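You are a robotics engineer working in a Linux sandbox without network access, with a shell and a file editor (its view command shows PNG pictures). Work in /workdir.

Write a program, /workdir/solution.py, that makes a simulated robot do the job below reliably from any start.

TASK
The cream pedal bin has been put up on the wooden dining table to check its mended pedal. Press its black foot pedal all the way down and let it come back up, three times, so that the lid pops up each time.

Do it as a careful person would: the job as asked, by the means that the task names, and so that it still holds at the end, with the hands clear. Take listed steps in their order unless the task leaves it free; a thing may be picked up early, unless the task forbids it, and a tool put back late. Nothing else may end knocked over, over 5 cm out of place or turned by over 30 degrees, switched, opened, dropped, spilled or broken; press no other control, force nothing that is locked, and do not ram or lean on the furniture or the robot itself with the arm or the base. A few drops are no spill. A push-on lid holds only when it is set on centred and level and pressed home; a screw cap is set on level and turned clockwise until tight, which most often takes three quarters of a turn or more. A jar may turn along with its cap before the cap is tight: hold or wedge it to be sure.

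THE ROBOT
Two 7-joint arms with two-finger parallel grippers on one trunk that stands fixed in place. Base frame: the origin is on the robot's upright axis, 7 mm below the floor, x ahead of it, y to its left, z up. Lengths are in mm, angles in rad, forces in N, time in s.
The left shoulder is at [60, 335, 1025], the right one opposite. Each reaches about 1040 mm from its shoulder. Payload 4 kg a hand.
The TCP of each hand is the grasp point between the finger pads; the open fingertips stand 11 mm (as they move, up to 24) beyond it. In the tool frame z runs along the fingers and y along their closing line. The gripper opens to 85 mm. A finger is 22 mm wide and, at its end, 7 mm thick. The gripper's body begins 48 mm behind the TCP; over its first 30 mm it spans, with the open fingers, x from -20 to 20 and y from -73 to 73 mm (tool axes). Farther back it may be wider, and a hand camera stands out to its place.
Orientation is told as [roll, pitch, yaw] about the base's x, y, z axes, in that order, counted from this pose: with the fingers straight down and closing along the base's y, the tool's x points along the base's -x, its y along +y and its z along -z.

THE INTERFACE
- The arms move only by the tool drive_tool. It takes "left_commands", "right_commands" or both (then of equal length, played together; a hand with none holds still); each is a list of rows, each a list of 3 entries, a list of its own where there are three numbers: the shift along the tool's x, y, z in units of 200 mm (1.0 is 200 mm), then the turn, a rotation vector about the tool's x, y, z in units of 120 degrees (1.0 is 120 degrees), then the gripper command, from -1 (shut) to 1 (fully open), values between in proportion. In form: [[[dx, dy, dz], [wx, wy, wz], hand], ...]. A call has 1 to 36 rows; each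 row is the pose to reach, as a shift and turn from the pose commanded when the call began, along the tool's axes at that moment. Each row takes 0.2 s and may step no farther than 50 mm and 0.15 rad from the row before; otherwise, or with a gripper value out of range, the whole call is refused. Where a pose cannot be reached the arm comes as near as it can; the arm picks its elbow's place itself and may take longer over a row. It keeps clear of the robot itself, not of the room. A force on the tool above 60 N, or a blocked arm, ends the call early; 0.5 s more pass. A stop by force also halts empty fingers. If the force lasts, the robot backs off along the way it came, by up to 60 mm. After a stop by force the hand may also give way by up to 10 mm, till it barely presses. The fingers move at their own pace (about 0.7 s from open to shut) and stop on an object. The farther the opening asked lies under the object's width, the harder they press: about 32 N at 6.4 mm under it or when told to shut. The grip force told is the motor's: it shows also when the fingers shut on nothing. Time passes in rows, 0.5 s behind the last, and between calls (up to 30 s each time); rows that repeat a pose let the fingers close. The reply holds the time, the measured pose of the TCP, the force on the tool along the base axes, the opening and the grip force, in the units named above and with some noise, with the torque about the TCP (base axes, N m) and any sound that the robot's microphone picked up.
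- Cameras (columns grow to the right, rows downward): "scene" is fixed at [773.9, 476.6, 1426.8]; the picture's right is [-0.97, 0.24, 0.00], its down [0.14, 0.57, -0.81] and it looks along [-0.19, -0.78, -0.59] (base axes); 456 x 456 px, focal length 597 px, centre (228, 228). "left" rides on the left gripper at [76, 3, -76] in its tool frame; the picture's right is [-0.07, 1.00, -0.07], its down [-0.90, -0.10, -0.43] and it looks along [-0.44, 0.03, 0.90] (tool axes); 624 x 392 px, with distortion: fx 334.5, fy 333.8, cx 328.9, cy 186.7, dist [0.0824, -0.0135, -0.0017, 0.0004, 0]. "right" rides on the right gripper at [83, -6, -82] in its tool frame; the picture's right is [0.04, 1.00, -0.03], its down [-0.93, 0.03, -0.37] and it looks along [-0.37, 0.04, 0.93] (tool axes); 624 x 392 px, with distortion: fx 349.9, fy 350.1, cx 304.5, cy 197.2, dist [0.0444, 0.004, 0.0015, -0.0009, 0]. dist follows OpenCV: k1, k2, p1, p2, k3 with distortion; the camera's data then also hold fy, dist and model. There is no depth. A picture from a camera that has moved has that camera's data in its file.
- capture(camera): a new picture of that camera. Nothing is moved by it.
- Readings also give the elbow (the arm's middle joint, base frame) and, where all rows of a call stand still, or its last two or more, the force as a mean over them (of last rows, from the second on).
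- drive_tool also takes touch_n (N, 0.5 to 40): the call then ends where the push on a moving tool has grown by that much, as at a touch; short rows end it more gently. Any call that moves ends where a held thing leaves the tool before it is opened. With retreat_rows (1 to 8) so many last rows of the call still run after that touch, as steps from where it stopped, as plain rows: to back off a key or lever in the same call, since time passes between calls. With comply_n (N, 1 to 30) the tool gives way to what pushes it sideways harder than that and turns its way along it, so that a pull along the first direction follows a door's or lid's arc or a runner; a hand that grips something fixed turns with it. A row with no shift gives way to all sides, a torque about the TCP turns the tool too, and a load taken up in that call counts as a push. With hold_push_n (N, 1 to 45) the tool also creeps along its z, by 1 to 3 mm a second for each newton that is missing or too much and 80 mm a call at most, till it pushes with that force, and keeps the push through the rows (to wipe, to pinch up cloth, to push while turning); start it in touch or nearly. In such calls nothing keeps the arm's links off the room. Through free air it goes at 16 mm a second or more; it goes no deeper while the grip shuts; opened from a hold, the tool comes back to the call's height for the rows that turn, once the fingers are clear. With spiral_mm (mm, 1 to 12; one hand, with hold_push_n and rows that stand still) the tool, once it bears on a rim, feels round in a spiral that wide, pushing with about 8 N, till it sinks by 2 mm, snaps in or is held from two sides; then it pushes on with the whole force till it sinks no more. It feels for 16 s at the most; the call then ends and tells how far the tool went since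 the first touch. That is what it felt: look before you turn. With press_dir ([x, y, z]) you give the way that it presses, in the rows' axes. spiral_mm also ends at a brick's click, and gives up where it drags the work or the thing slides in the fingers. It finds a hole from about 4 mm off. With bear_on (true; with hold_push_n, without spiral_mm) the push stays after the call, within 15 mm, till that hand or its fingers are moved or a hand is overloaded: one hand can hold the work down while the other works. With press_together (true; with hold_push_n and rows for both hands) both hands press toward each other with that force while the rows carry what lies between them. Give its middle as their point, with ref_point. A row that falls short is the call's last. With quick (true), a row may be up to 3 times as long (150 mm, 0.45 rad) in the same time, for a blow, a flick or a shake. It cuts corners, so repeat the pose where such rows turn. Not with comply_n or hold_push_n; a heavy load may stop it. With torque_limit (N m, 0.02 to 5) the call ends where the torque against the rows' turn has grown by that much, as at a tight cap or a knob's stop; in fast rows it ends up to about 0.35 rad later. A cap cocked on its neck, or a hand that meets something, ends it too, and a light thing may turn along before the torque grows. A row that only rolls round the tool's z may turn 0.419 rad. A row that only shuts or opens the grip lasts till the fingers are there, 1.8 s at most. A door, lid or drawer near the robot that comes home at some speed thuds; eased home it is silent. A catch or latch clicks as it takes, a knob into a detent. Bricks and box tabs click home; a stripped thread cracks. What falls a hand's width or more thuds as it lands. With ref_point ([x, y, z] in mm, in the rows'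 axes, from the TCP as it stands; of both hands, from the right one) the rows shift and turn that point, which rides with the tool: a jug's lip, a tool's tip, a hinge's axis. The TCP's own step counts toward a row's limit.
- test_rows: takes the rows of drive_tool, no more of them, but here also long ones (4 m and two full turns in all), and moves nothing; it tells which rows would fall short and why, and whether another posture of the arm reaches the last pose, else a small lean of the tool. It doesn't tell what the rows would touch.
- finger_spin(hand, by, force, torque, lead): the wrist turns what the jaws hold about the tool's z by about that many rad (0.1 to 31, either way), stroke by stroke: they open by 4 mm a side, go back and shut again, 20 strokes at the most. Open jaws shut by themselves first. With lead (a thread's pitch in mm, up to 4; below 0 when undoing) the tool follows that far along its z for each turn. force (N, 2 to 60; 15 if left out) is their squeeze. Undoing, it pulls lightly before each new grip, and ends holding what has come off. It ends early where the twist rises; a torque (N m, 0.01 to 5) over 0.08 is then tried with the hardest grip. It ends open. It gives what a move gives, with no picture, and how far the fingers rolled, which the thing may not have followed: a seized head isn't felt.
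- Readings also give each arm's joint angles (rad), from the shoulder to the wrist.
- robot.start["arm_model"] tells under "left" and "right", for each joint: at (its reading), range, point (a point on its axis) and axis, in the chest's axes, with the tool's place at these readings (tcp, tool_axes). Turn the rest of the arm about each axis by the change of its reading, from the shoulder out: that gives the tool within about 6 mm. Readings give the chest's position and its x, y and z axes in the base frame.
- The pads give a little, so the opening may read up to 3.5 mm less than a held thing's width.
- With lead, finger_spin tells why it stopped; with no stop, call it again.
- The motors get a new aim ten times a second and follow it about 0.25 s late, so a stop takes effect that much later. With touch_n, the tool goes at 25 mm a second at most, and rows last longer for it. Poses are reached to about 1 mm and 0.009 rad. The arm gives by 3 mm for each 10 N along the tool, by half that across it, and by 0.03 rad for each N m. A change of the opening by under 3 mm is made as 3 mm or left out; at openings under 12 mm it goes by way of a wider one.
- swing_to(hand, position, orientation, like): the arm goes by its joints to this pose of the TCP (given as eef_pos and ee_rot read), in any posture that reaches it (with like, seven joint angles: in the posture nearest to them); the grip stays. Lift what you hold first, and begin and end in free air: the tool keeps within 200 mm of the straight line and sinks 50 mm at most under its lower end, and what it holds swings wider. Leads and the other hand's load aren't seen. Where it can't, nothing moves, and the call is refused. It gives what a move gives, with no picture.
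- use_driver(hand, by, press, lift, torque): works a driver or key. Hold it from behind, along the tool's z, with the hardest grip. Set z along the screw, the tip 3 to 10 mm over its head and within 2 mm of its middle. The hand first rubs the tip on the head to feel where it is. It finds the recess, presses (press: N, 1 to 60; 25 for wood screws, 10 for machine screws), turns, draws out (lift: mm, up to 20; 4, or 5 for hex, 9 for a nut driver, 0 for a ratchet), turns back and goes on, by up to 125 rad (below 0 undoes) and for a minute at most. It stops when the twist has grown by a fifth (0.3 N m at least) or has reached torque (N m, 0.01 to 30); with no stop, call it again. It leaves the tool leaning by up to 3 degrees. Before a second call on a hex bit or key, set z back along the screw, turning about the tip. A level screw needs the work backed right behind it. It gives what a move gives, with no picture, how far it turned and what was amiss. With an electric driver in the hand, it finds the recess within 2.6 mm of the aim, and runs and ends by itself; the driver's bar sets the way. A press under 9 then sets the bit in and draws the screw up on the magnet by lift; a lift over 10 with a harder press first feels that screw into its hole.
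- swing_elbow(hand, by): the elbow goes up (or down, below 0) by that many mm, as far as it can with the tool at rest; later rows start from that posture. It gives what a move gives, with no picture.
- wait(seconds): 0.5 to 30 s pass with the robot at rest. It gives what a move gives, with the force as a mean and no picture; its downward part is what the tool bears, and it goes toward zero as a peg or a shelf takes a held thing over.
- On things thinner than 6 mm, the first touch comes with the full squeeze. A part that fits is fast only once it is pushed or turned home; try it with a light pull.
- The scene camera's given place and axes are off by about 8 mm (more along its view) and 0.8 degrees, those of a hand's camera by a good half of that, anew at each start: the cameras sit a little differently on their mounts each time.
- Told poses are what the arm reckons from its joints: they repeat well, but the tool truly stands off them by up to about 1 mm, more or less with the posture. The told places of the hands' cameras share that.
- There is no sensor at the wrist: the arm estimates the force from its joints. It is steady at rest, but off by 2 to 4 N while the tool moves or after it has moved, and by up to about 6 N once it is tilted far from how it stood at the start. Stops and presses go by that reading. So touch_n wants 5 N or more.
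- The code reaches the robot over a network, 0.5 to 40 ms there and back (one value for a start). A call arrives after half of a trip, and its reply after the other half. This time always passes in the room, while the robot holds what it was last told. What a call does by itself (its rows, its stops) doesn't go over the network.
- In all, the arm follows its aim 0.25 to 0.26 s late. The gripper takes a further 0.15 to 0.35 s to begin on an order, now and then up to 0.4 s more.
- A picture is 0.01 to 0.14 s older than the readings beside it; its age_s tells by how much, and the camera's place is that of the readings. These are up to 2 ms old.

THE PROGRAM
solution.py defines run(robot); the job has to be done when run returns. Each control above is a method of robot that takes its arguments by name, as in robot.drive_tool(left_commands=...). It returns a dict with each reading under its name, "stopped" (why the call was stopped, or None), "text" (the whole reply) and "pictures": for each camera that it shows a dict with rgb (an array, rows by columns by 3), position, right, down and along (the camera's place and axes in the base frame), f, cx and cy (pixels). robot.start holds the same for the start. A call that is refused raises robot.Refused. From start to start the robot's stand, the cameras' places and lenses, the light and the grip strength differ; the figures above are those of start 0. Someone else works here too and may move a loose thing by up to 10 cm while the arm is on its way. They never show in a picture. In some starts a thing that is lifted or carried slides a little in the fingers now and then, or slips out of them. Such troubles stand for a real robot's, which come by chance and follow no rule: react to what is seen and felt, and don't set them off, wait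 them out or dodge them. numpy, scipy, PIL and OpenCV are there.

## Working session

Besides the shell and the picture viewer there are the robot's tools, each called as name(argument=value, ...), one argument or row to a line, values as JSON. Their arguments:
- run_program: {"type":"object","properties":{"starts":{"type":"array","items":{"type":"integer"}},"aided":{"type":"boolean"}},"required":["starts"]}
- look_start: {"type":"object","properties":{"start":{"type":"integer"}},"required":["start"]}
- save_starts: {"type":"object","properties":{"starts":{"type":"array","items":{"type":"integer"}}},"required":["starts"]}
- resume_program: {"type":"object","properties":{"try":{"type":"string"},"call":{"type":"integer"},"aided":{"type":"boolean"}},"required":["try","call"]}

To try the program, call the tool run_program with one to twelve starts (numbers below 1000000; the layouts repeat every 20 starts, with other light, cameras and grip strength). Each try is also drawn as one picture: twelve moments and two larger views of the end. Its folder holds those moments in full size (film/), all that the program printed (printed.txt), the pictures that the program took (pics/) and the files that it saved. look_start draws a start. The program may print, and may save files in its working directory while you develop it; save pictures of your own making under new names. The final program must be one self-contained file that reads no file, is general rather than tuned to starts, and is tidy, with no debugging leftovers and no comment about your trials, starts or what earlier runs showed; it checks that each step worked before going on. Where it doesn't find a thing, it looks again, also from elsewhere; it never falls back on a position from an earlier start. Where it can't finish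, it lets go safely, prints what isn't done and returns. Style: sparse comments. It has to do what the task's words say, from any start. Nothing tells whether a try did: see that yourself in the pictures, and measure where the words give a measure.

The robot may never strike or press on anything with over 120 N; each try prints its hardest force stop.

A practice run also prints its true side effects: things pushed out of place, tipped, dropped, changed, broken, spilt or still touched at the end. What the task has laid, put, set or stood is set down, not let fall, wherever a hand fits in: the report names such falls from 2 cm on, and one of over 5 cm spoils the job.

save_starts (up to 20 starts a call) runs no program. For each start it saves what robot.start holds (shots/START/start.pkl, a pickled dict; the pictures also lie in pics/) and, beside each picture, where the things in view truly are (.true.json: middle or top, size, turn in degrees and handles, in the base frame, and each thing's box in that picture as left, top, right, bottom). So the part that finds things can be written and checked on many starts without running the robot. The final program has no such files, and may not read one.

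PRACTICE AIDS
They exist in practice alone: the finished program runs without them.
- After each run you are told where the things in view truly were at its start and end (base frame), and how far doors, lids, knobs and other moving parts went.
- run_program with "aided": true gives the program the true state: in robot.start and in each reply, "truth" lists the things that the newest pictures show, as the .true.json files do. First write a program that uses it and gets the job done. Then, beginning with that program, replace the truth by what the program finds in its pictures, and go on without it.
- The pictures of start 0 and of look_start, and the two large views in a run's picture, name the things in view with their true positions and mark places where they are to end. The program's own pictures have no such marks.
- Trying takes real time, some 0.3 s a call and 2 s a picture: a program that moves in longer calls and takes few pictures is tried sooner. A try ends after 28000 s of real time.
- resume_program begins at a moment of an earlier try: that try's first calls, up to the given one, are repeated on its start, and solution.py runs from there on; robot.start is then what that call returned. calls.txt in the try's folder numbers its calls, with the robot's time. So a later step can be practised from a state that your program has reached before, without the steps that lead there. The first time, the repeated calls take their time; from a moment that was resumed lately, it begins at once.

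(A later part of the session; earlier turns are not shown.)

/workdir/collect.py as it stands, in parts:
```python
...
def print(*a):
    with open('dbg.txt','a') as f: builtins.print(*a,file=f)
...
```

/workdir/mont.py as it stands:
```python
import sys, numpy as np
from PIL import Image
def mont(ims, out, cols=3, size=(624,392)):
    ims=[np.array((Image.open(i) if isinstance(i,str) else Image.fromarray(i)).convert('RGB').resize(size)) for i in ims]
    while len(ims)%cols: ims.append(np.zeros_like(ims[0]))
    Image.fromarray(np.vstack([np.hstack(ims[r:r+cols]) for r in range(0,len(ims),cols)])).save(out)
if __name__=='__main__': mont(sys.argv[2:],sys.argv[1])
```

run_program(
  starts=[1,2,3,7,12,13,14,16,17,18],
  aided=true,
)

```text
start 1: the program ran to its end; ended at 38 s after 27 calls; force stops 0; side effects: none; picture: runs/004_start1/film.png
truly, at the start (base frame, mm): pedal middle [786.0, -3.0, 793.0], turned to -0.0 degrees (shut 0.0, open 6.0); orange half middle [580.0, 291.0, 770.0], turned 45.0 degrees; orange half middle [673.0, 206.0, 770.0], turned 131.0 degrees; folded tea towel middle [652.0, -323.0, 762.0], turned 91.0 degrees; napkin middle [682.0, -69.0, 755.0], its own corners [[759.0, -133.0, 754.0], [759.0, -127.0, 755.0], [756.0, -128.0, 756.0], [754.0, -130.0, 757.0]], 27% lying open; salt shaker middle [817.0, -377.0, 798.0], turned 50.0 degrees
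truly, at the end (base frame, mm): pedal middle [786.0, -3.0, 793.0], turned to -0.0 degrees (shut 0.0, open 6.0); napkin middle [682.0, -69.0, 755.0], its own corners [[759.0, -133.0, 754.0], [759.0, -127.0, 755.0], [756.0, -128.0, 756.0], [754.0, -130.0, 757.0]], 27% lying open; toast rack middle [891.0, -197.0, 814.0], turned 65.0 degrees; pedal bin middle [916.0, 72.0, 926.0], turned -60.0 degrees; pedal bin lid middle [915.0, 71.0, 1117.0], turned to -0.0 degrees (shut 0.0, open 94.0); folded tea towel middle [652.0, -323.0, 762.0], turned 91.0 degrees; orange half middle [580.0, 291.0, 770.0], turned 45.0 degrees; orange half middle [673.0, 206.0, 770.0], turned 131.0 degrees; salt shaker middle [817.0, -377.0, 798.0], turned 50.0 degrees; pepper mill middle [903.0, -358.0, 844.0], turned 53.0 degrees
truly, parts that move: pedal turns from 0 (shut) to 6 (open) degrees: -0 at the start, -0 to 6.5 on the way, -0 at the end; pedal bin lid turns from 0 (shut) to 94 (open) degrees: -0 at the start, -0 to 39 on the way, -0 at the end; left farmhouse table drawer slides from 0 (shut) to 605 (open) mm: 0 at the start, 0 to 0 on the way, 0 at the end

start 2: the program ran to its end; ended at 37 s after 27 calls; force stops 0; side effects: none; picture: runs/004_start2/film.png
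truly, at the start (base frame, mm): pedal middle [776.0, -58.0, 804.0], turned to -0.0 degrees (shut 0.0, open 6.0); orange half middle [593.0, 165.0, 782.0], turned 43.0 degrees; napkin middle [672.0, -198.0, 767.0], its own corners [[736.0, -275.0, 766.0], [738.0, -269.0, 767.0], [734.0, -269.0, 768.0], [731.0, -272.0, 769.0]], 27% lying open; folded tea towel middle [596.0, -442.0, 774.0], turned 80.0 degrees; orange half middle [739.0, 66.0, 782.0], turned 31.0 degrees
truly, at the end (base frame, mm): pedal middle [776.0, -58.0, 804.0], turned to -0.0 degrees (shut 0.0, open 6.0); orange half middle [739.0, 66.0, 782.0], turned 31.0 degrees; orange half middle [593.0, 165.0, 782.0], turned 43.0 degrees; napkin middle [672.0, -198.0, 767.0], its own corners [[736.0, -275.0, 766.0], [738.0, -269.0, 767.0], [734.0, -269.0, 768.0], [731.0, -272.0, 769.0]], 27% lying open; pedal bin middle [918.0, -106.0, 938.0], turned -109.0 degrees; pedal bin lid middle [917.0, -106.0, 1128.0], turned to -0.0 degrees (shut 0.0, open 94.0); folded tea towel middle [596.0, -442.0, 774.0], turned 80.0 degrees; toast rack middle [865.0, -361.0, 825.0], turned 72.0 degrees
truly, parts that move: pedal turns from 0 (shut) to 6 (open) degrees: -0 at the start, -0 to 6.5 on the way, -0 at the end; pedal bin lid turns from 0 (shut) to 94 (open) degrees: -0 at the start, -0 to 33.4 on the way, -0 at the end; left farmhouse table drawer slides from 0 (shut) to 605 (open) mm: 0 at the start, 0 to 0 on the way, 0 at the end

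start 3: the program ran to its end; ended at 38 s after 27 calls; force stops 0; side effects: none; picture: runs/004_start3/film.png
truly, at the start (base frame, mm): pedal middle [792.0, 110.0, 791.0], turned to -0.0 degrees (shut 0.0, open 6.0); napkin middle [706.0, -53.0, 753.0], its own corners [[784.0, -116.0, 752.0], [784.0, -110.0, 753.0], [781.0, -111.0, 754.0], [779.0, -114.0, 755.0]], 27% lying open; folded tea towel middle [678.0, -307.0, 760.0], turned 91.0 degrees; orange half middle [571.0, 253.0, 768.0], turned 81.0 degrees; orange half middle [718.0, 264.0, 768.0], turned 123.0 degrees; toast rack middle [898.0, -159.0, 812.0], turned 60.0 degrees; salt shaker middle [852.0, -379.0, 796.0], turned 106.0 degrees
truly, at the end (base frame, mm): pedal middle [792.0, 110.0, 791.0], turned to -0.0 degrees (shut 0.0, open 6.0); orange half middle [718.0, 264.0, 768.0], turned 123.0 degrees; orange half middle [571.0, 253.0, 768.0], turned 81.0 degrees; napkin middle [706.0, -53.0, 753.0], its own corners [[784.0, -116.0, 752.0], [784.0, -110.0, 753.0], [781.0, -111.0, 754.0], [779.0, -114.0, 755.0]], 27% lying open; pedal bin middle [941.0, 96.0, 924.0], turned -95.0 degrees; pedal bin lid middle [940.0, 96.0, 1115.0], turned to -0.0 degrees (shut 0.0, open 94.0); folded tea towel middle [678.0, -307.0, 760.0], turned 91.0 degrees; toast rack middle [898.0, -159.0, 812.0], turned 60.0 degrees
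truly, parts that move: pedal turns from 0 (shut) to 6 (open) degrees: -0 at the start, -0 to 6.5 on the way, -0 at the end; pedal bin lid turns from 0 (shut) to 94 (open) degrees: -0 at the start, -0 to 32.9 on the way, -0 at the end

start 7: the program ran to its end; ended at 37 s after 27 calls; force stops 0; side effects: none; picture: runs/004_start7/film.png
truly, at the start (base frame, mm): pedal middle [699.0, 9.0, 792.0], turned to -0.0 degrees (shut 0.0, open 6.0); napkin middle [530.0, -191.0, 754.0], its own corners [[594.0, -269.0, 753.0], [595.0, -262.0, 754.0], [591.0, -262.0, 755.0], [589.0, -265.0, 756.0]], 27% lying open; orange half middle [587.0, 137.0, 769.0], turned 35.0 degrees; pedal bin lid middle [794.0, -105.0, 1116.0], turned to -0.0 degrees (shut 0.0, open 94.0); orange half middle [507.0, 72.0, 769.0], turned 103.0 degrees; toast rack middle [705.0, -321.0, 813.0], turned 55.0 degrees; pedal bin middle [794.0, -106.0, 925.0], turned -140.0 degrees; folded tea towel middle [453.0, -435.0, 761.0], turned 80.0 degrees; salt shaker middle [590.0, -463.0, 797.0], turned 126.0 degrees; pepper mill middle [715.0, -525.0, 843.0], turned 82.0 degrees
truly, at the end (base frame, mm): pedal middle [699.0, 9.0, 792.0], turned to -0.0 degrees (shut 0.0, open 6.0); orange half middle [587.0, 137.0, 769.0], turned 35.0 degrees; orange half middle [507.0, 72.0, 769.0], turned 103.0 degrees; pedal bin lid middle [794.0, -105.0, 1116.0], turned to -0.0 degrees (shut 0.0, open 94.0); pedal bin middle [794.0, -106.0, 925.0], turned -140.0 degrees; napkin middle [530.0, -191.0, 754.0], its own corners [[594.0, -269.0, 753.0], [595.0, -262.0, 754.0], [591.0, -262.0, 755.0], [589.0, -265.0, 756.0]], 27% lying open; folded tea towel middle [453.0, -435.0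, 761.0], turned 80.0 degrees
truly, parts that move: pedal turns from 0 (shut) to 6 (open) degrees: -0 at the start, -0 to 6.5 on the way, -0 at the end; pedal bin lid turns from 0 (shut) to 94 (open) degrees: -0 at the start, -0 to 68.2 on the way, -0 at the end

start 12: the program ran to its end; ended at 38 s after 28 calls; force stops 0; side effects: none; picture: runs/004_start12/film.png
truly, at the start (base frame, mm): pedal middle [806.0, -95.0, 799.0], turned to -0.0 degrees (shut 0.0, open 6.0); orange half middle [665.0, 112.0, 777.0], turned 50.0 degrees; folded tea towel middle [600.0, -496.0, 768.0], turned 80.0 degrees; napkin middle [677.0, -252.0, 762.0], its own corners [[741.0, -330.0, 761.0], [742.0, -324.0, 762.0], [738.0, -324.0, 763.0], [736.0, -326.0, 764.0]], 27% lying open; orange half middle [691.0, 19.0, 777.0], turned 137.0 degrees; toast rack middle [828.0, -397.0, 820.0], turned 106.0 degrees; salt shaker middle [749.0, -573.0, 804.0], turned 30.0 degrees
truly, at the end (base frame, mm): pedal middle [806.0, -95.0, 799.0], turned to -0.0 degrees (shut 0.0, open 6.0); orange half middle [691.0, 19.0, 777.0], turned 137.0 degrees; orange half middle [665.0, 112.0, 777.0], turned 50.0 degrees; napkin middle [677.0, -252.0, 762.0], its own corners [[741.0, -330.0, 761.0], [742.0, -324.0, 762.0], [738.0, -324.0, 763.0], [736.0, -326.0, 764.0]], 27% lying open; pedal bin middle [944.0, -154.0, 933.0], turned -113.0 degrees; pedal bin lid middle [943.0, -154.0, 1123.0], turned to -0.0 degrees (shut 0.0, open 94.0); folded tea towel middle [600.0, -496.0, 768.0], turned 80.0 degrees; toast rack middle [828.0, -397.0, 820.0], turned 106.0 degrees
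truly, parts that move: pedal turns from 0 (shut) to 6 (open) degrees: -0 at the start, -0 to 6.5 on the way, -0 at the end; pedal bin lid turns from 0 (shut) to 94 (open) degrees: -0 at the start, -0 to 37.4 on the way, -0 at the end; left farmhouse table drawer slides from 0 (shut) to 605 (open) mm: 0 at the start, 0 to 0 on the way, 0 at the end

start 13: the program ran to its end; ended at 37 s after 27 calls; force stops 0; side effects: none; picture: runs/004_start13/film.png
truly, at the start (base frame, mm): pedal middle [847.0, -94.0, 804.0], turned to -0.0 degrees (shut 0.0, open 6.0); napkin middle [749.0, -175.0, 767.0], its own corners [[818.0, -249.0, 766.0], [819.0, -242.0, 767.0], [815.0, -243.0, 768.0], [813.0, -245.0, 769.0]], 27% lying open; orange half middle [643.0, 147.0, 782.0], turned 113.0 degrees; folded tea towel middle [687.0, -423.0, 774.0], turned 83.0 degrees
truly, at the end (base frame, mm): pedal middle [847.0, -94.0, 804.0], turned to -0.0 degrees (shut 0.0, open 6.0); napkin middle [749.0, -175.0, 767.0], its own corners [[818.0, -249.0, 766.0], [819.0, -242.0, 767.0], [815.0, -243.0, 768.0], [813.0, -245.0, 769.0]], 27% lying open; pedal bin middle [994.0, -62.0, 938.0], turned -78.0 degrees; pedal bin lid middle [993.0, -62.0, 1129.0], turned to -0.0 degrees (shut 0.0, open 94.0); toast rack middle [930.0, -314.0, 825.0], turned 88.0 degrees; orange half middle [643.0, 147.0, 782.0], turned 113.0 degrees; folded tea towel middle [687.0, -423.0, 774.0], turned 83.0 degrees; orange half middle [802.0, 197.0, 782.0], turned 73.0 degrees; salt shaker middle [846.0, -491.0, 809.0], turned 72.0 degrees; pepper mill middle [964.0, -454.0, 855.0], turned 127.0 degrees
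truly, parts that move: pedal turns from 0 (shut) to 6 (open) degrees: -0 at the start, -0 to 6.5 on the way, -0 at the end; pedal bin lid turns from 0 (shut) to 94 (open) degrees: -0 at the start, -0 to 29.8 on the way, -0 at the end; left farmhouse table drawer slides from 0 (shut) to 605 (open) mm: 0 at the start, 0 to 0 on the way, 0 at the end

start 14: the program ran to its end; ended at 40 s after 27 calls; force stops 0; side effects: none; picture: runs/004_start14/film.png
truly, at the start (base frame, mm): pedal middle [849.0, 130.0, 793.0], turned to -0.0 degrees (shut 0.0, open 6.0); napkin middle [695.0, -115.0, 756.0], its own corners [[767.0, -185.0, 755.0], [768.0, -179.0, 756.0], [764.0, -179.0, 757.0], [762.0, -182.0, 758.0]], 27% lying open; folded tea towel middle [646.0, -366.0, 762.0], turned 86.0 degrees; orange half middle [584.0, 165.0, 770.0], turned 64.0 degrees; toast rack middle [849.0, -228.0, 814.0], turned 117.0 degrees; orange half middle [718.0, 213.0, 770.0], turned 57.0 degrees; pedal bin lid middle [930.0, 4.0, 1117.0], turned to -0.0 degrees (shut 0.0, open 94.0)
truly, at the end (base frame, mm): pedal middle [849.0, 130.0, 793.0], turned to -0.0 degrees (shut 0.0, open 6.0); orange half middle [718.0, 213.0, 770.0], turned 57.0 degrees; orange half middle [584.0, 165.0, 770.0], turned 64.0 degrees; pedal bin middle [930.0, 4.0, 926.0], turned -147.0 degrees; pedal bin lid middle [930.0, 4.0, 1117.0], turned to -0.0 degrees (shut 0.0, open 94.0)
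truly, parts that move: pedal turns from 0 (shut) to 6 (open) degrees: -0 at the start, -0 to 6.5 on the way, -0 at the end; pedal bin lid turns from 0 (shut) to 94 (open) degrees: -0 at the start, -0 to 35.3 on the way, -0 at the end; left farmhouse table drawer slides from 0 (shut) to 605 (open) mm: 0 at the start, 0 to 0 on the way, 0 at the end

start 16: the program ran to its end; ended at 41 s after 28 calls; force stops 0; side effects: none; picture: runs/004_start16/film.png
truly, at the start (base frame, mm): pedal middle [809.0, -85.0, 799.0], turned to -0.0 degrees (shut 0.0, open 6.0); orange half middle [646.0, 136.0, 777.0], turned 119.0 degrees; napkin middle [687.0, -231.0, 762.0], its own corners [[751.0, -308.0, 761.0], [752.0, -302.0, 762.0], [749.0, -302.0, 763.0], [746.0, -305.0, 764.0]], 27% lying open; orange half middle [675.0, 48.0, 777.0], turned 91.0 degrees; folded tea towel middle [611.0, -475.0, 768.0], turned 80.0 degrees
truly, at the end (base frame, mm): pedal middle [809.0, -85.0, 799.0], turned to -0.0 degrees (shut 0.0, open 6.0); orange half middle [675.0, 48.0, 777.0], turned 91.0 degrees; orange half middle [646.0, 136.0, 777.0], turned 119.0 degrees; napkin middle [687.0, -231.0, 762.0], its own corners [[751.0, -308.0, 761.0], [752.0, -302.0, 762.0], [749.0, -302.0, 763.0], [746.0, -305.0, 764.0]], 27% lying open; pedal bin middle [944.0, -151.0, 933.0], turned -116.0 degrees; pedal bin lid middle [943.0, -151.0, 1123.0], turned to -0.0 degrees (shut 0.0, open 94.0); folded tea towel middle [611.0, -475.0, 768.0], turned 80.0 degrees; toast rack middle [842.0, -368.0, 820.0], turned 54.0 degrees
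truly, parts that move: pedal turns from 0 (shut) to 6 (open) degrees: -0 at the start, -0 to 6.5 on the way, -0 at the end; pedal bin lid turns from 0 (shut) to 94 (open) degrees: -0 at the start, -0 to 41.4 on the way, -0 at the end; left farmhouse table drawer slides from 0 (shut) to 605 (open) mm: 0 at the start, 0 to 0 on the way, 0 at the end

start 17: the program ran to its end; ended at 39 s after 29 calls; force stops 0; side effects: none; picture: runs/004_start17/film.png
truly, at the start (base frame, mm): pedal middle [847.0, 2.0, 804.0], turned to -0.0 degrees (shut 0.0, open 6.0); folded tea towel middle [657.0, -420.0, 773.0], turned 83.0 degrees; napkin middle [721.0, -173.0, 767.0], its own corners [[789.0, -247.0, 766.0], [790.0, -241.0, 767.0], [786.0, -241.0, 768.0], [784.0, -243.0, 769.0]], 27% lying open; orange half middle [619.0, 187.0, 782.0], turned 44.0 degrees; salt shaker middle [818.0, -443.0, 809.0], turned 52.0 degrees
truly, at the end (base frame, mm): pedal middle [847.0, 2.0, 804.0], turned to -0.0 degrees (shut 0.0, open 6.0); orange half middle [745.0, 101.0, 782.0], turned 68.0 degrees; orange half middle [619.0, 187.0, 782.0], turned 44.0 degrees; pedal bin middle [983.0, -61.0, 938.0], turned -115.0 degrees; pedal bin lid middle [982.0, -61.0, 1128.0], turned to -0.0 degrees (shut 0.0, open 94.0); napkin middle [721.0, -173.0, 767.0], its own corners [[789.0, -247.0, 766.0], [790.0, -241.0, 767.0], [786.0, -241.0, 768.0], [784.0, -243.0, 769.0]], 27% lying open
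truly, parts that move: pedal turns from 0 (shut) to 6 (open) degrees: -0 at the start, -0 to 6.5 on the way, -0 at the end; pedal bin lid turns from 0 (shut) to 94 (open) degrees: -0 at the start, -0 to 42.2 on the way, -0 at the end; left farmhouse table drawer slides from 0 (shut) to 605 (open) mm: 0 at the start, 0 to 0 on the way, 0 at the end

start 18: the program ran to its end; ended at 39 s after 27 calls; force stops 0; side effects: none; picture: runs/004_start18/film.png
truly, at the start (base frame, mm): pedal middle [828.0, 150.0, 793.0], turned to -0.0 degrees (shut 0.0, open 6.0); orange half middle [622.0, 187.0, 771.0], turned 80.0 degrees; napkin middle [674.0, -97.0, 756.0], its own corners [[746.0, -167.0, 755.0], [747.0, -161.0, 756.0], [743.0, -161.0, 757.0], [741.0, -164.0, 758.0]], 27% lying open; orange half middle [720.0, 180.0, 771.0], turned 125.0 degrees; folded tea towel middle [625.0, -348.0, 763.0], turned 86.0 degrees
truly, at the end (base frame, mm): pedal middle [828.0, 150.0, 793.0], turned to -0.0 degrees (shut 0.0, open 6.0); orange half middle [720.0, 180.0, 771.0], turned 125.0 degrees; pedal bin middle [909.0, 24.0, 927.0], turned -147.0 degrees; pedal bin lid middle [908.0, 25.0, 1118.0], turned to -0.0 degrees (shut 0.0, open 94.0); napkin middle [674.0, -97.0, 756.0], its own corners [[746.0, -167.0, 755.0], [747.0, -161.0, 756.0], [743.0, -161.0, 757.0], [741.0, -164.0, 758.0]], 27% lying open; folded tea towel middle [625.0, -348.0, 763.0], turned 86.0 degrees
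truly, parts that move: pedal turns from 0 (shut) to 6 (open) degrees: -0 at the start, -0 to 6.5 on the way, -0 at the end; pedal bin lid turns from 0 (shut) to 94 (open) degrees: -0 at the start, -0 to 36.4 on the way, -0 at the end; left farmhouse table drawer slides from 0 (shut) to 605 (open) mm: 0 at the start, 0 to 0 on the way, 0 at the end
```

```bash
cd /workdir; for d in runs/004_*; do echo "$d $(grep choice $d/dbg.txt) thud:$(grep -c thud $d/dbg.txt) click:$(grep -c click $d/dbg.txt) $(grep TEST $d/dbg.txt | cut -c30-70)"; grep -B1 "  hover" $d/dbg.txt | head -1 | sed 's/.*F \[//'; grep -A1 "  shut" $d/dbg.txt | sed -n 2p | sed 's/.*err//;s/None.*//'; done; python3 - <<'EOF'
import pickle,glob
from mont import mont
ims=[]
for d in sorted(glob.glob('runs/004_*')):
    L=pickle.load(open(d+'/log.pkl','rb'))
    ims+=[L[i][2]['rgb'] for i in (0,1,2)]
mont(ims,'pics/m1.png',6,(312,196))
EOF
```

```text
runs/004_start1 choice right 0 566.5685741874171 7.557767185027128 thud:1 click:1 : 'every row is in reach', 'every row is 
-2.6, -1.2, -2.3] None [-2.46 -1.01 -2.5   1.39 -1.7   0.52  1.46] None
 [ 0.8 -0.2  9.8] 0.011 F [-6.0, -3.2, 10.4] 
runs/004_start12 choice left 0 629.7224381140843 9.401885240456014 thud:1 click:1 : 'every row is in reach', 'every row is 
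0.9, 0.2, -0.9] None [ 0.57  1.04  0.03  1.11  0.43  0.23 -0.54] None
 [ 2.4 -0.7 15.7] 0.019 F [-3.5, 2.7, 13.3] 
runs/004_start13 choice right 0 590.3780163633447 6.637613135878915 thud:1 click:1 : 'every row is in reach', 'every row is 
-0.7, -1.9, -0.6] None [-2.57 -1.02 -2.56  1.28 -1.33  0.33  0.94] None
 [ 1.   0.4 13.3] 0.012 F [-4.9, -3.6, 13.0] 
runs/004_start14 choice left 0 664.0487528857836 56.83841197184324 thud:1 click:1 : 'every row is in reach', 'every row is 
0.5, 0.1, 0.4] None [ 2.75 -1.41  1.87  0.93  0.75  0.78  0.75] None
 [ 0.2 -0.1 10.1] 0.008 F [-2.9, 0.5, 13.6] 
runs/004_start16 choice left 0 625.5781916182061 4.310016885477338 thud:1 click:1 : 'every row is in reach', 'every row is 
-0.2, -0.4, 1.3] None [ 0.41  1.05 -0.26  1.12  0.87  0.28 -0.74] None
 [ 2.3 -0.4 16.2] 0.023 F [-4.4, 3.0, 15.3] 
runs/004_start17 choice left 0 620.8904903895036 2.693742624742487 thud:1 click:1 : 'every row is in reach', 'every row is 
0.4, 2.4, 0.8] None [-2.55 -1.07 -2.57  1.13 -1.3   0.45  1.  ] None
 [ 0.8 -1.5 14.1] 0.016 F [-5.0, 4.7, 15.1] 
runs/004_start18 choice left 0 642.7271329559019 58.45248343051072 thud:1 click:1 : 'every row is in reach', 'every row is 
-3.0, -1.4, -2.0] None [-0.39  1.32 -1.07  1.    0.49  0.68  0.85] None
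 [ 1.   0.2 10. ] 0.009 F [-5.8, 0.9, 10.8] 
runs/004_start2 choice left 0 587.8774827013797 13.914117173674462 thud:1 click:1 : 'every row is in reach', 'every row is 
-0.6, 0.5, 0.5] None [ 0.62  0.94  0.12  1.32  0.66  0.15 -0.88] None
 [ 0.7 -0.9 11.4] 0.012 F [-4.5, 2.3, 10.3] 
runs/004_start3 choice left 0 540.0689947232808 17.09679206686955 thud:1 click:1 : 'every row is in reach', 'every row is 
0.8, 0.3, 1.8] None [ 3.01 -1.07  2.27  1.54  1.95  0.74 -1.64] None
 [ 0.3 -0.7 10.6] 0.013 F [-2.4, 1.9, 13.9] 
runs/004_start7 choice left 0 511.9451619197477 33.7419564116403 thud:1 click:1 : 'every row is in reach', 'every row is 
-1.8, 0.4, 1.4] None [-2.53 -0.93 -2.51  1.62 -1.78  0.84  1.96] None
 [0.9 0.  9.6] 0.015 F [-5.7, 2.4, 14.0] 
```

View /workdir/pics/m1.png

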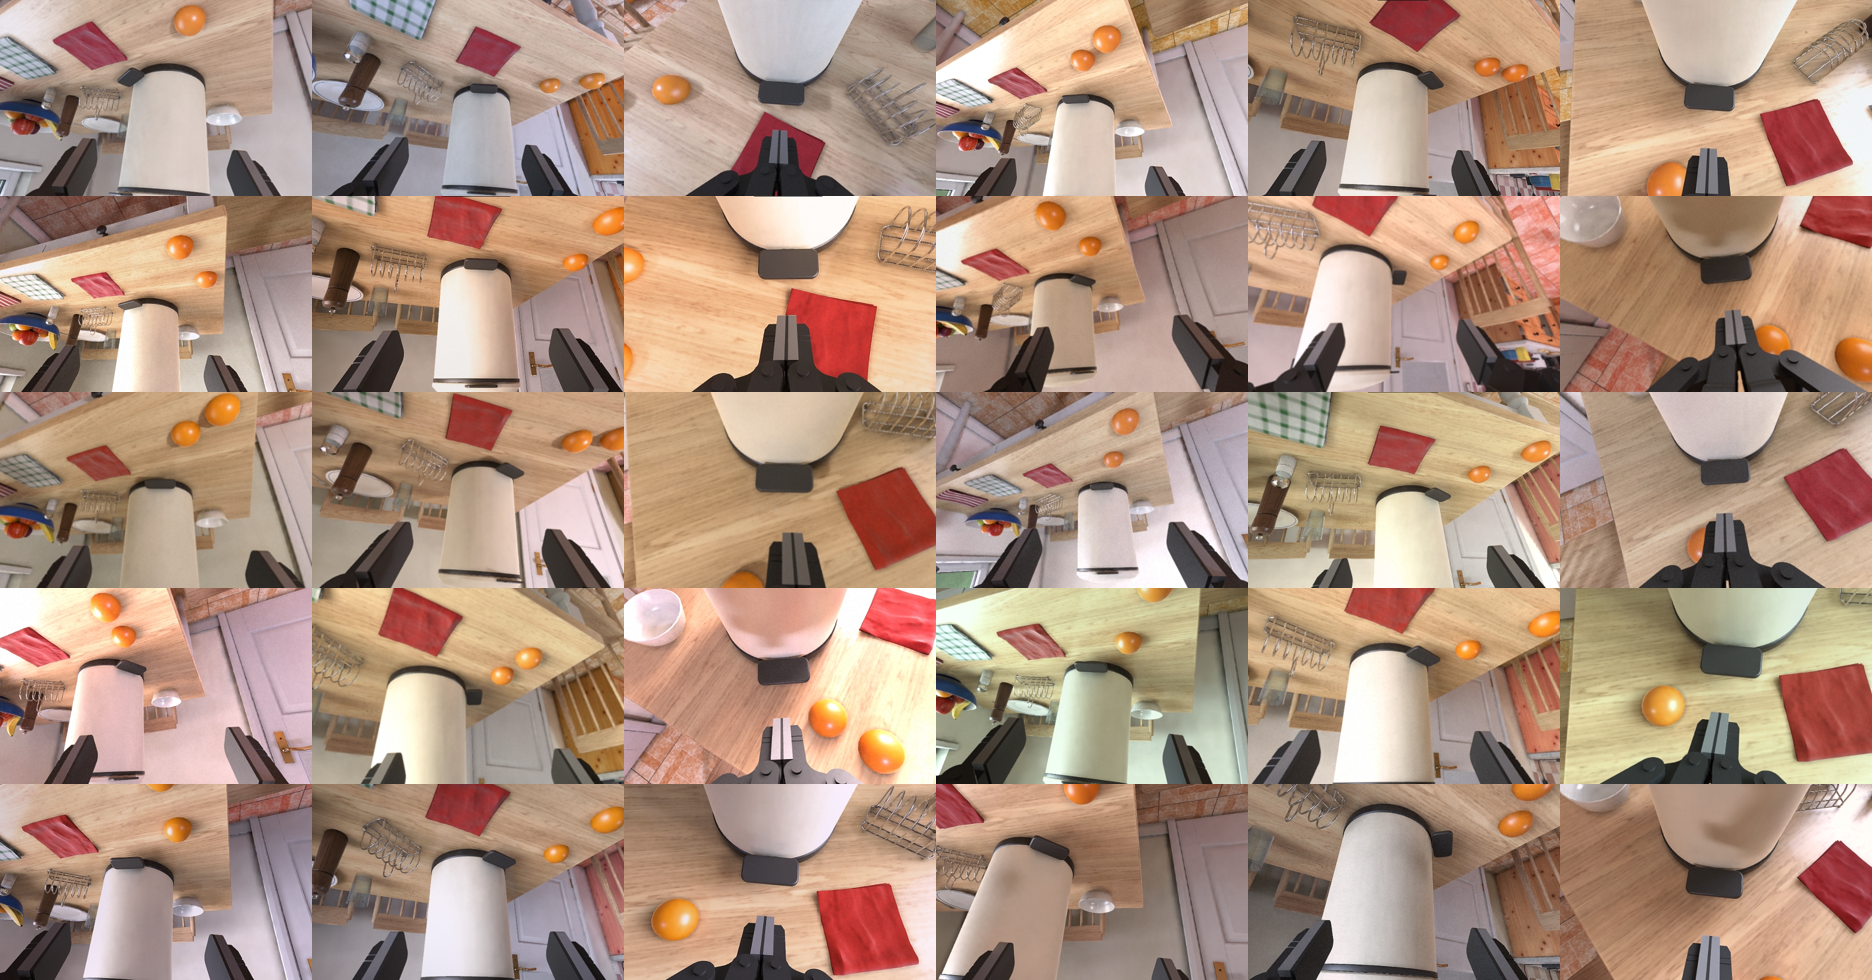

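```bash
cd /workdir; cat > geom.py <<'EOF'
import pickle,glob,numpy as np,cv2
from mont import mont
def project(pic,P):
    d=P-pic['position']; z=d@pic['along']; x=d@pic['right']/z; y=d@pic['down']/z
    k1,k2,p1,p2,k3=pic['dist']; r=x*x+y*y; g=1+r*(k1+r*(k2+r*k3))
    return pic['cx']+pic['f']*(x*g+2*p1*x*y+p2*(r+2*x*x)), pic['cy']+pic['fy']*(y*g+p1*(r+2*y*y)+2*p2*x*y)
ims=[];un=[]
for d in ['runs/004_start2','runs/004_start12','runs/004_start13']:
    L=pickle.load(open(d+'/log.pkl','rb'))
    tag,c,pic,tr,ped,pose=L[3]
    c=np.array(ped['centre']); v=np.array(ped['pivot'])-c; hd=np.arctan2(v[1],v[0]); e=np.array([np.cos(hd),np.sin(hd),0]); s=np.array([-e[1],e[0],0]); up=np.array([0,0,1.])
    A,B=np.meshgrid(np.arange(-60,60,.2),np.arange(-40,40,.2))
    u,w=project(pic,c+5*up-A[...,None]*s-B[...,None]*e)
    im=cv2.remap(pic['rgb'],u.astype('f4'),w.astype('f4'),cv2.INTER_CUBIC); im[::50,::3]=(0,255,0); im[::3,::50]=(0,255,0); ims.append(im)
    pic=L[1][2]; ax=c+150*e-39*up
    a0=np.arctan2(*(pic['position']-ax)[1::-1])
    a=a0+A/60*1.3
    u,w=project(pic,ax+125*np.stack([np.cos(a),np.sin(a),0*a],-1)+(20-B)[...,None]*up)
    im=cv2.remap(pic['rgb'],u.astype('f4'),w.astype('f4'),cv2.INTER_CUBIC); im[::50,::3]=(0,255,0); un.append(im)
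mont(ims+un,'pics/m1.png',3,(600,400))
EOF
python3 geom.py
```

```text
(no output)
```

View /workdir/pics/m1.png

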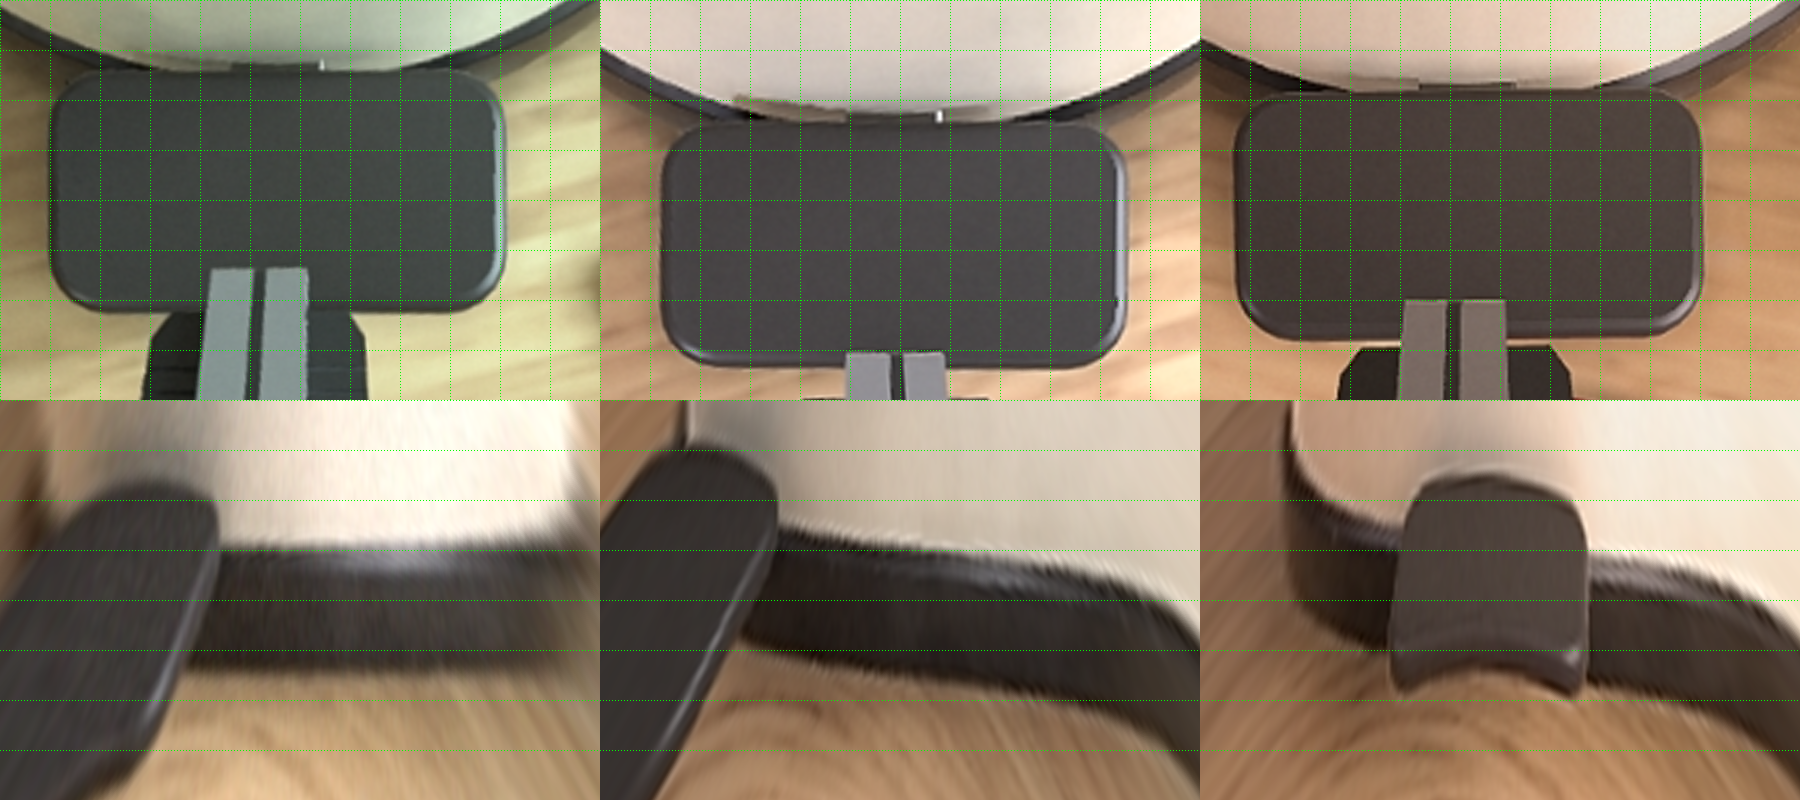

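```bash
cd /workdir; cat > geom2.py <<'EOF'
exec(open('geom.py').read().split('ims=[]')[0])
ims=[]
for d in sorted(glob.glob('runs/00[34]_*')):
    L=pickle.load(open(d+'/log.pkl','rb'))
    tag,c,pic,tr,ped,(p,R)=L[2]
    A,B=np.meshgrid(np.arange(-25,25,.2),np.arange(-40,30,.2))
    u,w=project(pic,p+np.stack([0*A+11,A,-B],-1)@R.T)
    im=cv2.remap(pic['rgb'],u.astype('f4'),w.astype('f4'),cv2.INTER_CUBIC); im[::50,::3]=(0,255,0); im[::3,25::50]=(0,255,0); ims.append(im)
mont(ims,'pics/m1.png',6,(250,350))
EOF
python3 geom2.py
```

```text
(no output)
```

View /workdir/pics/m1.png

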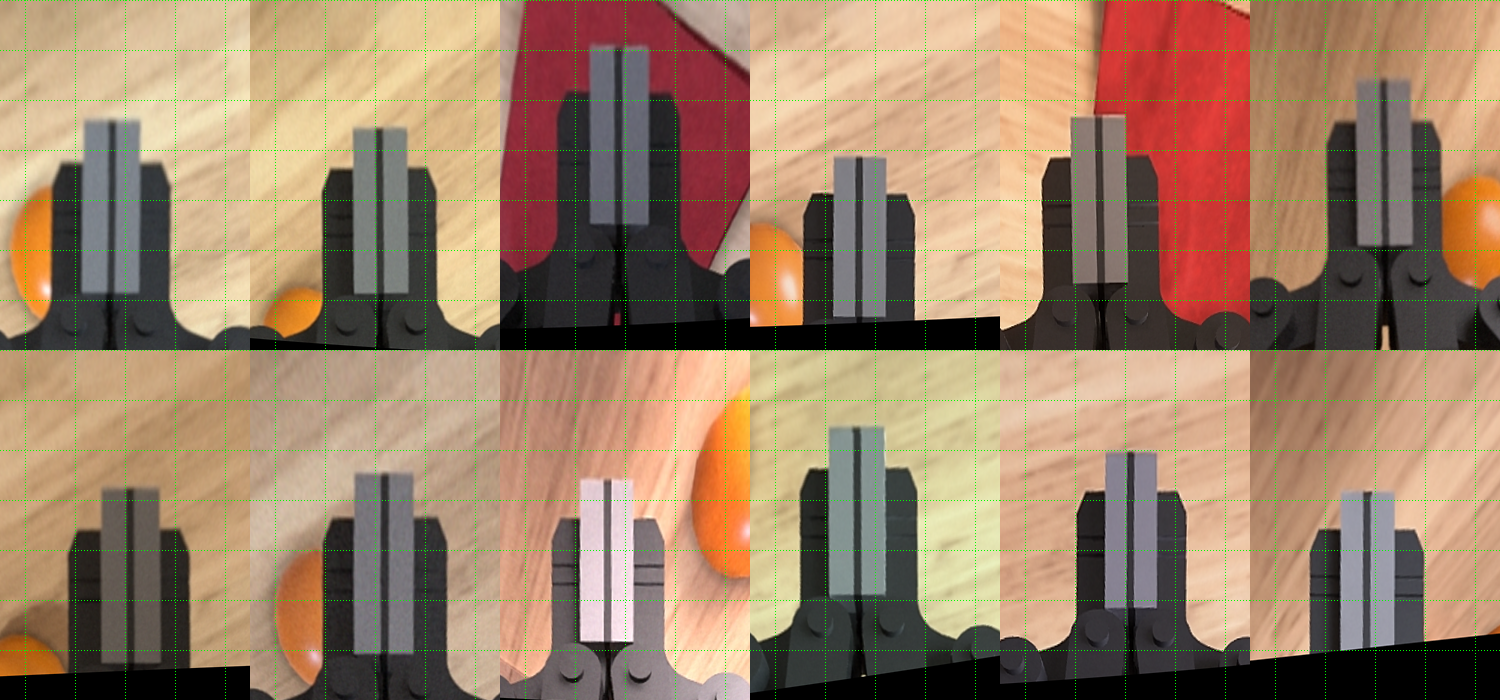

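```bash
cd /workdir; cat > vision.py <<'EOF'
from collections import namedtuple

import cv2
import numpy as np
from scipy.ndimage import map_coordinates
from scipy.optimize import minimize

UP = np.array([0.0, 0.0, 1.0])
BIN_RADIUS = 124.0
RING_BOTTOM, RING_TOP = 3.0, 28.0
PEDAL_OUT, PEDAL_TOP, PEDAL_THICK = 150.0, 44.0, 10.0
PEDAL_HALF_DEPTH, PEDAL_HALF_WIDTH, PEDAL_CORNER = 24.0, 47.5, 12.0
HINGE_HEIGHT = 349.0

Bin = namedtuple("Bin", "foot heading")


def flat(angle):
    return np.stack([np.cos(angle), np.sin(angle), np.zeros_like(angle)], -1)


def bearing(v):
    return np.arctan2(v[..., 1], v[..., 0])


def grid(*axes):
    return np.stack(np.meshgrid(*axes, indexing="ij"), -1).reshape(-1, len(axes))


class View:
    def __init__(self, picture, offset=0.0):
        self.picture = picture
        self.eye = np.asarray(picture["position"], float) + offset
        self.colour = np.log(cv2.GaussianBlur(np.float32(picture["rgb"]), (0, 0), 1.0) + 10)
        self.light = self.colour.max(axis=2)

    def sample(self, points, image=None):
        pic = self.picture
        rays = points - self.eye
        depth = np.maximum(rays @ pic["along"], 1e-3)
        x, y = rays @ pic["right"] / depth, rays @ pic["down"] / depth
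        k1, k2, p1, p2, k3 = pic.get("dist", np.zeros(5))
        r2 = x * x + y * y
        gain = 1 + r2 * (k1 + r2 * (k2 + r2 * k3))
        u = pic["cx"] + pic["f"] * (x * gain + 2 * p1 * x * y + p2 * (r2 + 2 * x * x))
        v = pic["cy"] + pic.get("fy", pic["f"]) * (y * gain + 2 * p2 * x * y + p1 * (r2 + 2 * y * y))
        u[r2 > 2] = -1
        return map_coordinates(self.light if image is None else image, [v, u], order=1, cval=np.nan)

    def contrast(self, light, dark):
        return np.nan_to_num(np.tanh((self.sample(light) - self.sample(dark)) / 0.5))

    def edge(self, points, to_light, gaps):
        steps = np.reshape(gaps, (-1, 1, 1)) * to_light
        return self.contrast(points + steps, points - steps).mean()


def climb(score, start, steps):
    simplex = np.vstack([np.zeros(len(start)), np.eye(len(start))])
    best = minimize(lambda q: -score(start + q * steps), simplex[0], method="Nelder-Mead",
                    options={"initial_simplex": simplex, "xatol": 0.03, "fatol": 1e-3})
    return start + best.x * steps


def facing(view, feet, count):
    to_eye = view.eye - feet
    span = np.arccos(BIN_RADIUS / np.maximum(np.hypot(to_eye[..., 0], to_eye[..., 1]), BIN_RADIUS))
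    return flat(bearing(to_eye)[..., None] + span[..., None] * np.linspace(-0.8, 0.8, count))


def ring_match(view, feet):
    out = facing(view, feet, 9)
    rim = feet[..., None, :] + BIN_RADIUS * out
    ring = view.sample(rim + (RING_BOTTOM + RING_TOP) / 2 * UP)
    around = np.minimum.reduce([view.sample(rim + d) for d in (25 * out, 55 * UP, 95 * UP)])
    return np.nan_to_num(np.tanh((around - ring) / 0.5)).mean(axis=-1)


def ring_edges(view, foot, gaps):
    out = facing(view, foot, 30)
    rim = foot + BIN_RADIUS * out
    return (view.edge(rim + RING_TOP * UP, 1.5 * UP, gaps) + view.edge(rim + RING_BOTTOM * UP, -1.5 * UP, gaps)) / 2


def pedal_edges(view, place, gaps):
    t, one = np.linspace(-1, 1, 8), np.ones(8)
    a, b = PEDAL_HALF_DEPTH, PEDAL_HALF_WIDTH
    half = np.r_[np.c_[a * one, (b - PEDAL_CORNER) * t], np.c_[(a - PEDAL_CORNER) * t, b * one]]
    normal = np.repeat(np.eye(2), 8, axis=0)
    axes = flat(place.heading + np.array([0, np.pi / 2]))
    points = place.foot - PEDAL_OUT * axes[0] + np.r_[half, -half] @ axes
    out = np.r_[normal, -normal] @ axes
    near = np.sum(out * (view.eye - points), axis=1) > 0
    points[:, 2] += PEDAL_TOP - PEDAL_THICK * np.where(near, 0.8, 0.2)
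    return view.edge(points, out, gaps)


def pedal_fill(view, place):
    axes = flat(place.heading + np.array([0, np.pi / 2]))
    spots = grid(np.linspace(-0.7, 0.7, 4) * PEDAL_HALF_DEPTH - PEDAL_OUT, np.linspace(-0.8, 0.8, 7) * PEDAL_HALF_WIDTH)
    table = (spots - [70, 0]) @ axes
    return view.contrast(place.foot + table, place.foot + spots @ axes + PEDAL_TOP * UP).mean()


FINE, COARSE = (0.7, 1.5, 3.0), (3.0, 6.0, 9.0)


def refine(views, place, free_height):
    def unpack(q):
        return Bin(np.array([q[0], q[1], q[3] if free_height else place.foot[2]]), q[2])

    q = np.array([*place.foot[:2], place.heading, place.foot[2]])[:3 + free_height]
    for gaps, step in ((COARSE, 4.0), (FINE, 2.0)):
        def score(q):
            trial = unpack(q)
            return sum(ring_edges(v, trial.foot, gaps) + pedal_edges(v, trial, gaps) for v in views)
        q = climb(score, q, step * np.array([1, 1, 1 / PEDAL_OUT, 1])[:len(q)])
    return unpack(q)


def find_bin(views, feet):
    foot = feet[np.argmax(sum(ring_match(v, feet) for v in views))]
    headings = np.radians(np.arange(-180, 180, 2.0))
    heading = max(headings, key=lambda a: sum(pedal_edges(v, Bin(foot, a), COARSE) + pedal_fill(v, Bin(foot, a)) for v in views))
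    return refine(views, Bin(foot, heading), len(views) > 1)


def finger_edges():
    edges = [(11.5, z, 1, 0) for z in (-9, -6, -3, 0)] + [(5.5, z, -1, 0) for z in (-12, -6, 0, 4)]
    edges += [(y, 8.3, 0, 1.6) for y in (7, 7.7, 8.4, 9)] + [(y, -17, 0, 1.6) for y in (2, 3, 4)]
    edges += [(-y, z, -dy, dz) for y, z, dy, dz in edges]
    return np.array([(11, y, z) for y, z, _, _ in edges]), np.array([(0, dy, dz) for _, _, dy, dz in edges])


def mount_error(view, tcp, axes):
    points, to_light = finger_edges()
    def score(shift, gaps=(0.3, 0.7, 1.5)):
        return view.edge(tcp + (points - shift) @ axes.T, to_light @ axes.T, gaps)
    span = np.arange(-15, 15.1, 1.5)
    across = np.array([view.picture["right"], view.picture["down"]]) @ axes
    shift = max(grid(span, span) @ across, key=lambda s: score(s, (1.5, 2.5)))
    shift = climb(score, shift, np.full(3, 2.0))
    return shift, score(shift)
EOF
cat > ev.py <<'EOF'
import pickle,glob,time,numpy as np
from vision import *
np.set_printoptions(precision=1,suppress=True,linewidth=200)
def err(b,ped):
    c=np.array(ped['centre']); hd=bearing(np.array(ped['pivot'])-c)
    d=b.foot-150*flat(b.heading)+39*UP-c
    return np.array([d@flat(hd),d@flat(hd+np.pi/2),d[2],np.degrees(b.heading-hd)])
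def sc(v,b): return '%.2f/%.2f/%.2f/%.2f'%(ring_match(v,b.foot),ring_edges(v,b.foot,(3,)),pedal_edges(v,b,(3,)),pedal_fill(v,b))
E=[]
for d in sorted(glob.glob('runs/00[34]_*')):
    L=pickle.load(open(d+'/log.pkl','rb')); ped=L[0][4]
    vs=[View(L[i][2]) for i in (0,1)]
    t=time.time()
    b=find_bin(vs,grid(np.arange(500,1300,10.),np.arange(-800,800,10.),np.arange(700,821,10.)))
    print(d[5:],'%.1fs'%(time.time()-t),err(b,ped),[sc(v,b) for v in vs])
    sh,s=mount_error(View(L[2][2]),*L[2][5]); e=[err(b,ped)]; o=f'     {sh} {s:.2f}'
    for i in (2,3,4):
        v=View(L[i][2],L[i][5][1]@sh)
        if i==2: b=find_bin([v],b.foot+grid(np.arange(-150,151,5.),np.arange(-150,151,5.),[0.]))
        b=refine([v],b,True)
        o+=f' {err(b,ped)} {sc(v,b)}'; e.append(err(b,ped))
    print(o); E.append(e)
print(np.mean(E,0),np.std(E,0))
EOF
python3 ev.py
```

```text
003_start5 1.5s [ 13.9   9.3 -11.9  -1.8] ['0.95/0.67/0.15/0.95', '0.96/0.88/0.68/0.94']
     [-1.6  2.9  3.2] 0.90 [ 1.4 -2.9  1.9 -0.1] 0.63/0.46/0.81/0.95 [ 2.6 -1.6 -0.8 -0.3] 0.57/0.44/0.80/0.38 [ 1.1 -1.2 -0.7 -0. ] 0.55/0.52/0.57/-0.14
003_start9 1.4s [-1.4  1.4  1.5 -1.2] ['0.48/0.54/0.48/0.00', '0.88/0.71/0.25/0.88']
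     [ 0.9 -1.   0.9] 0.93 [ 1.8  2.7 -3.2  0.1] 0.64/0.44/0.87/0.94 [ 0.8  0.7 -0.6  0.3] 0.60/0.46/0.83/0.04 [ 0.2  0.4 -0.2  0.2] 0.71/0.55/0.68/0.00
004_start1 1.2s [-11.7  -1.3   5.9  -1.4] ['0.94/0.61/0.37/0.83', '0.91/0.59/0.32/0.87']
     [-3.8  1.4 -8. ] 0.88 [-0.1 -0.4  0.4 -0.2] 0.62/0.45/0.88/0.74 [ 1.3 -0.2 -0.  -0.2] 0.47/0.42/0.74/-0.24 [ 0.5 -0.2  1.3 -0.3] 0.49/0.48/0.71/0.00
004_start12 1.3s [  3.8 -11.6   5.    1.2] ['0.94/0.68/0.28/0.96', '0.89/0.79/0.62/0.98']
     [2.8 3.1 3.9] 0.88 [-0.5 -1.3 -5.6 -0.6] 0.64/0.43/0.90/0.98 [-1.4 -2.  -0.9 -0.2] 0.62/0.47/0.90/0.21 [-1.5 -2.  -0.8 -0.2] 0.68/0.55/0.69/0.00
004_start13 1.3s [-0.3 16.4 -5.1 -6.5] ['0.92/0.70/0.31/0.83', '0.82/0.40/0.22/0.94']
     [-0.3  5.1  0. ] 0.92 [-1.4  3.8  0.7  0.3] 0.48/0.35/0.89/0.86 [ 0.1  1.5 -0.6  0.6] 0.48/0.42/0.83/-0.12 [-0.6  0.9 -0.2  0.6] 0.36/0.52/0.72/0.00
004_start14 1.2s [ -3.  -12.2  -2.2   2.9] ['0.92/0.63/0.48/0.96', '0.94/0.86/0.62/0.98']
     [ 1.1 -1.8 -8.9] 0.90 [1.5 3.3 0.2 0.3] 0.67/0.48/0.88/0.95 [ 2.   2.4 -0.7  0.4] 0.65/0.46/0.78/0.15 [ 0.6  1.2 -0.9  0.4] 0.66/0.52/0.73/0.04
004_start16 1.2s [  4.8 -35.8  -2.2  11.3] ['0.94/0.60/0.27/0.94', '0.88/0.69/0.27/0.90']
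     [-3.3 -0.6  8.3] 0.85 [-1.   1.2 -0.5  0.4] 0.62/0.42/0.89/0.93 [ 0.5  0.6 -0.2  0.5] 0.55/0.43/0.87/0.09 [-0.2  0.1  0.1  0.4] 0.53/0.54/0.69/0.00
004_start17 1.5s [10.2  9.8 -8.8 -2.7] ['0.92/0.70/0.06/0.93', '0.93/0.76/0.49/0.95']
     [-4.7 -1.9  8.1] 0.92 [ 2.   0.4 -3.  -0.1] 0.60/0.43/0.86/0.95 [ 2.1  0.6 -4.8 -0.2] 0.53/0.43/0.79/0.01 [-0.1 -0.5  0.7  0.3] 0.66/0.53/0.65/-0.07
004_start18 1.4s [-3.6  1.6 -1.6  0. ] ['0.85/0.48/0.10/0.96', '0.95/0.89/0.71/0.97']
     [ 2.1  3.8 -0.8] 0.85 [-1.3  1.  -1.4 -0.2] 0.66/0.43/0.87/0.97 [-0.5  0.7 -1.  -0.3] 0.68/0.49/0.86/0.55 [-1.2  0.4 -0.6 -0.1] 0.61/0.57/0.70/0.00
004_start2 1.2s [ 1.1  2.   0.  -1. ] ['0.92/0.64/0.38/0.96', '0.86/0.68/0.55/0.98']
     [-0.9  3.4 -7. ] 0.92 [-0.8  1.8  0.2 -0.1] 0.62/0.43/0.87/0.95 [-0.6  1.3  0.7  0.2] 0.58/0.42/0.75/0.01 [-0.   0.7 -0.1  0.3] 0.60/0.53/0.64/0.00
004_start3 1.3s [ 15.7   9.5 -13.5  -5. ] ['0.93/0.64/0.21/0.96', '0.85/0.68/0.51/0.96']
     [  4.7  -1.1 -10.1] 0.93 [-2.6 -1.2  1.1 -0.4] 0.61/0.42/0.87/0.77 [-1.3 -0.9  1.1 -0. ] 0.57/0.43/0.72/0.02 [-0.6 -0.9  0.3  0.1] 0.60/0.53/0.55/0.00
004_start7 1.3s [ 1.8 -8.7  4.1  0.6] ['0.76/0.40/0.47/0.96', '0.92/0.83/0.88/0.99']
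     [0.8 1.6 3.4] 0.75 [-3.5 -0.5 -5.1 -0.4] 0.70/0.46/0.88/0.98 [-2.  -0.3 -4.4 -0.4] 0.63/0.51/0.91/0.34 [-2.6  0.  -3.8 -0.3] 0.73/0.56/0.63/0.00
[[ 2.6 -1.6 -2.4 -0.3]
 [-0.4  0.6 -1.2 -0.1]
 [ 0.3  0.2 -1.   0. ]
 [-0.4 -0.1 -0.4  0.1]] [[ 7.4 13.4  6.1  4.3]
 [ 1.7  2.   2.4  0.3]
 [ 1.4  1.2  1.7  0.3]
 [ 1.   0.9  1.2  0.3]]
```

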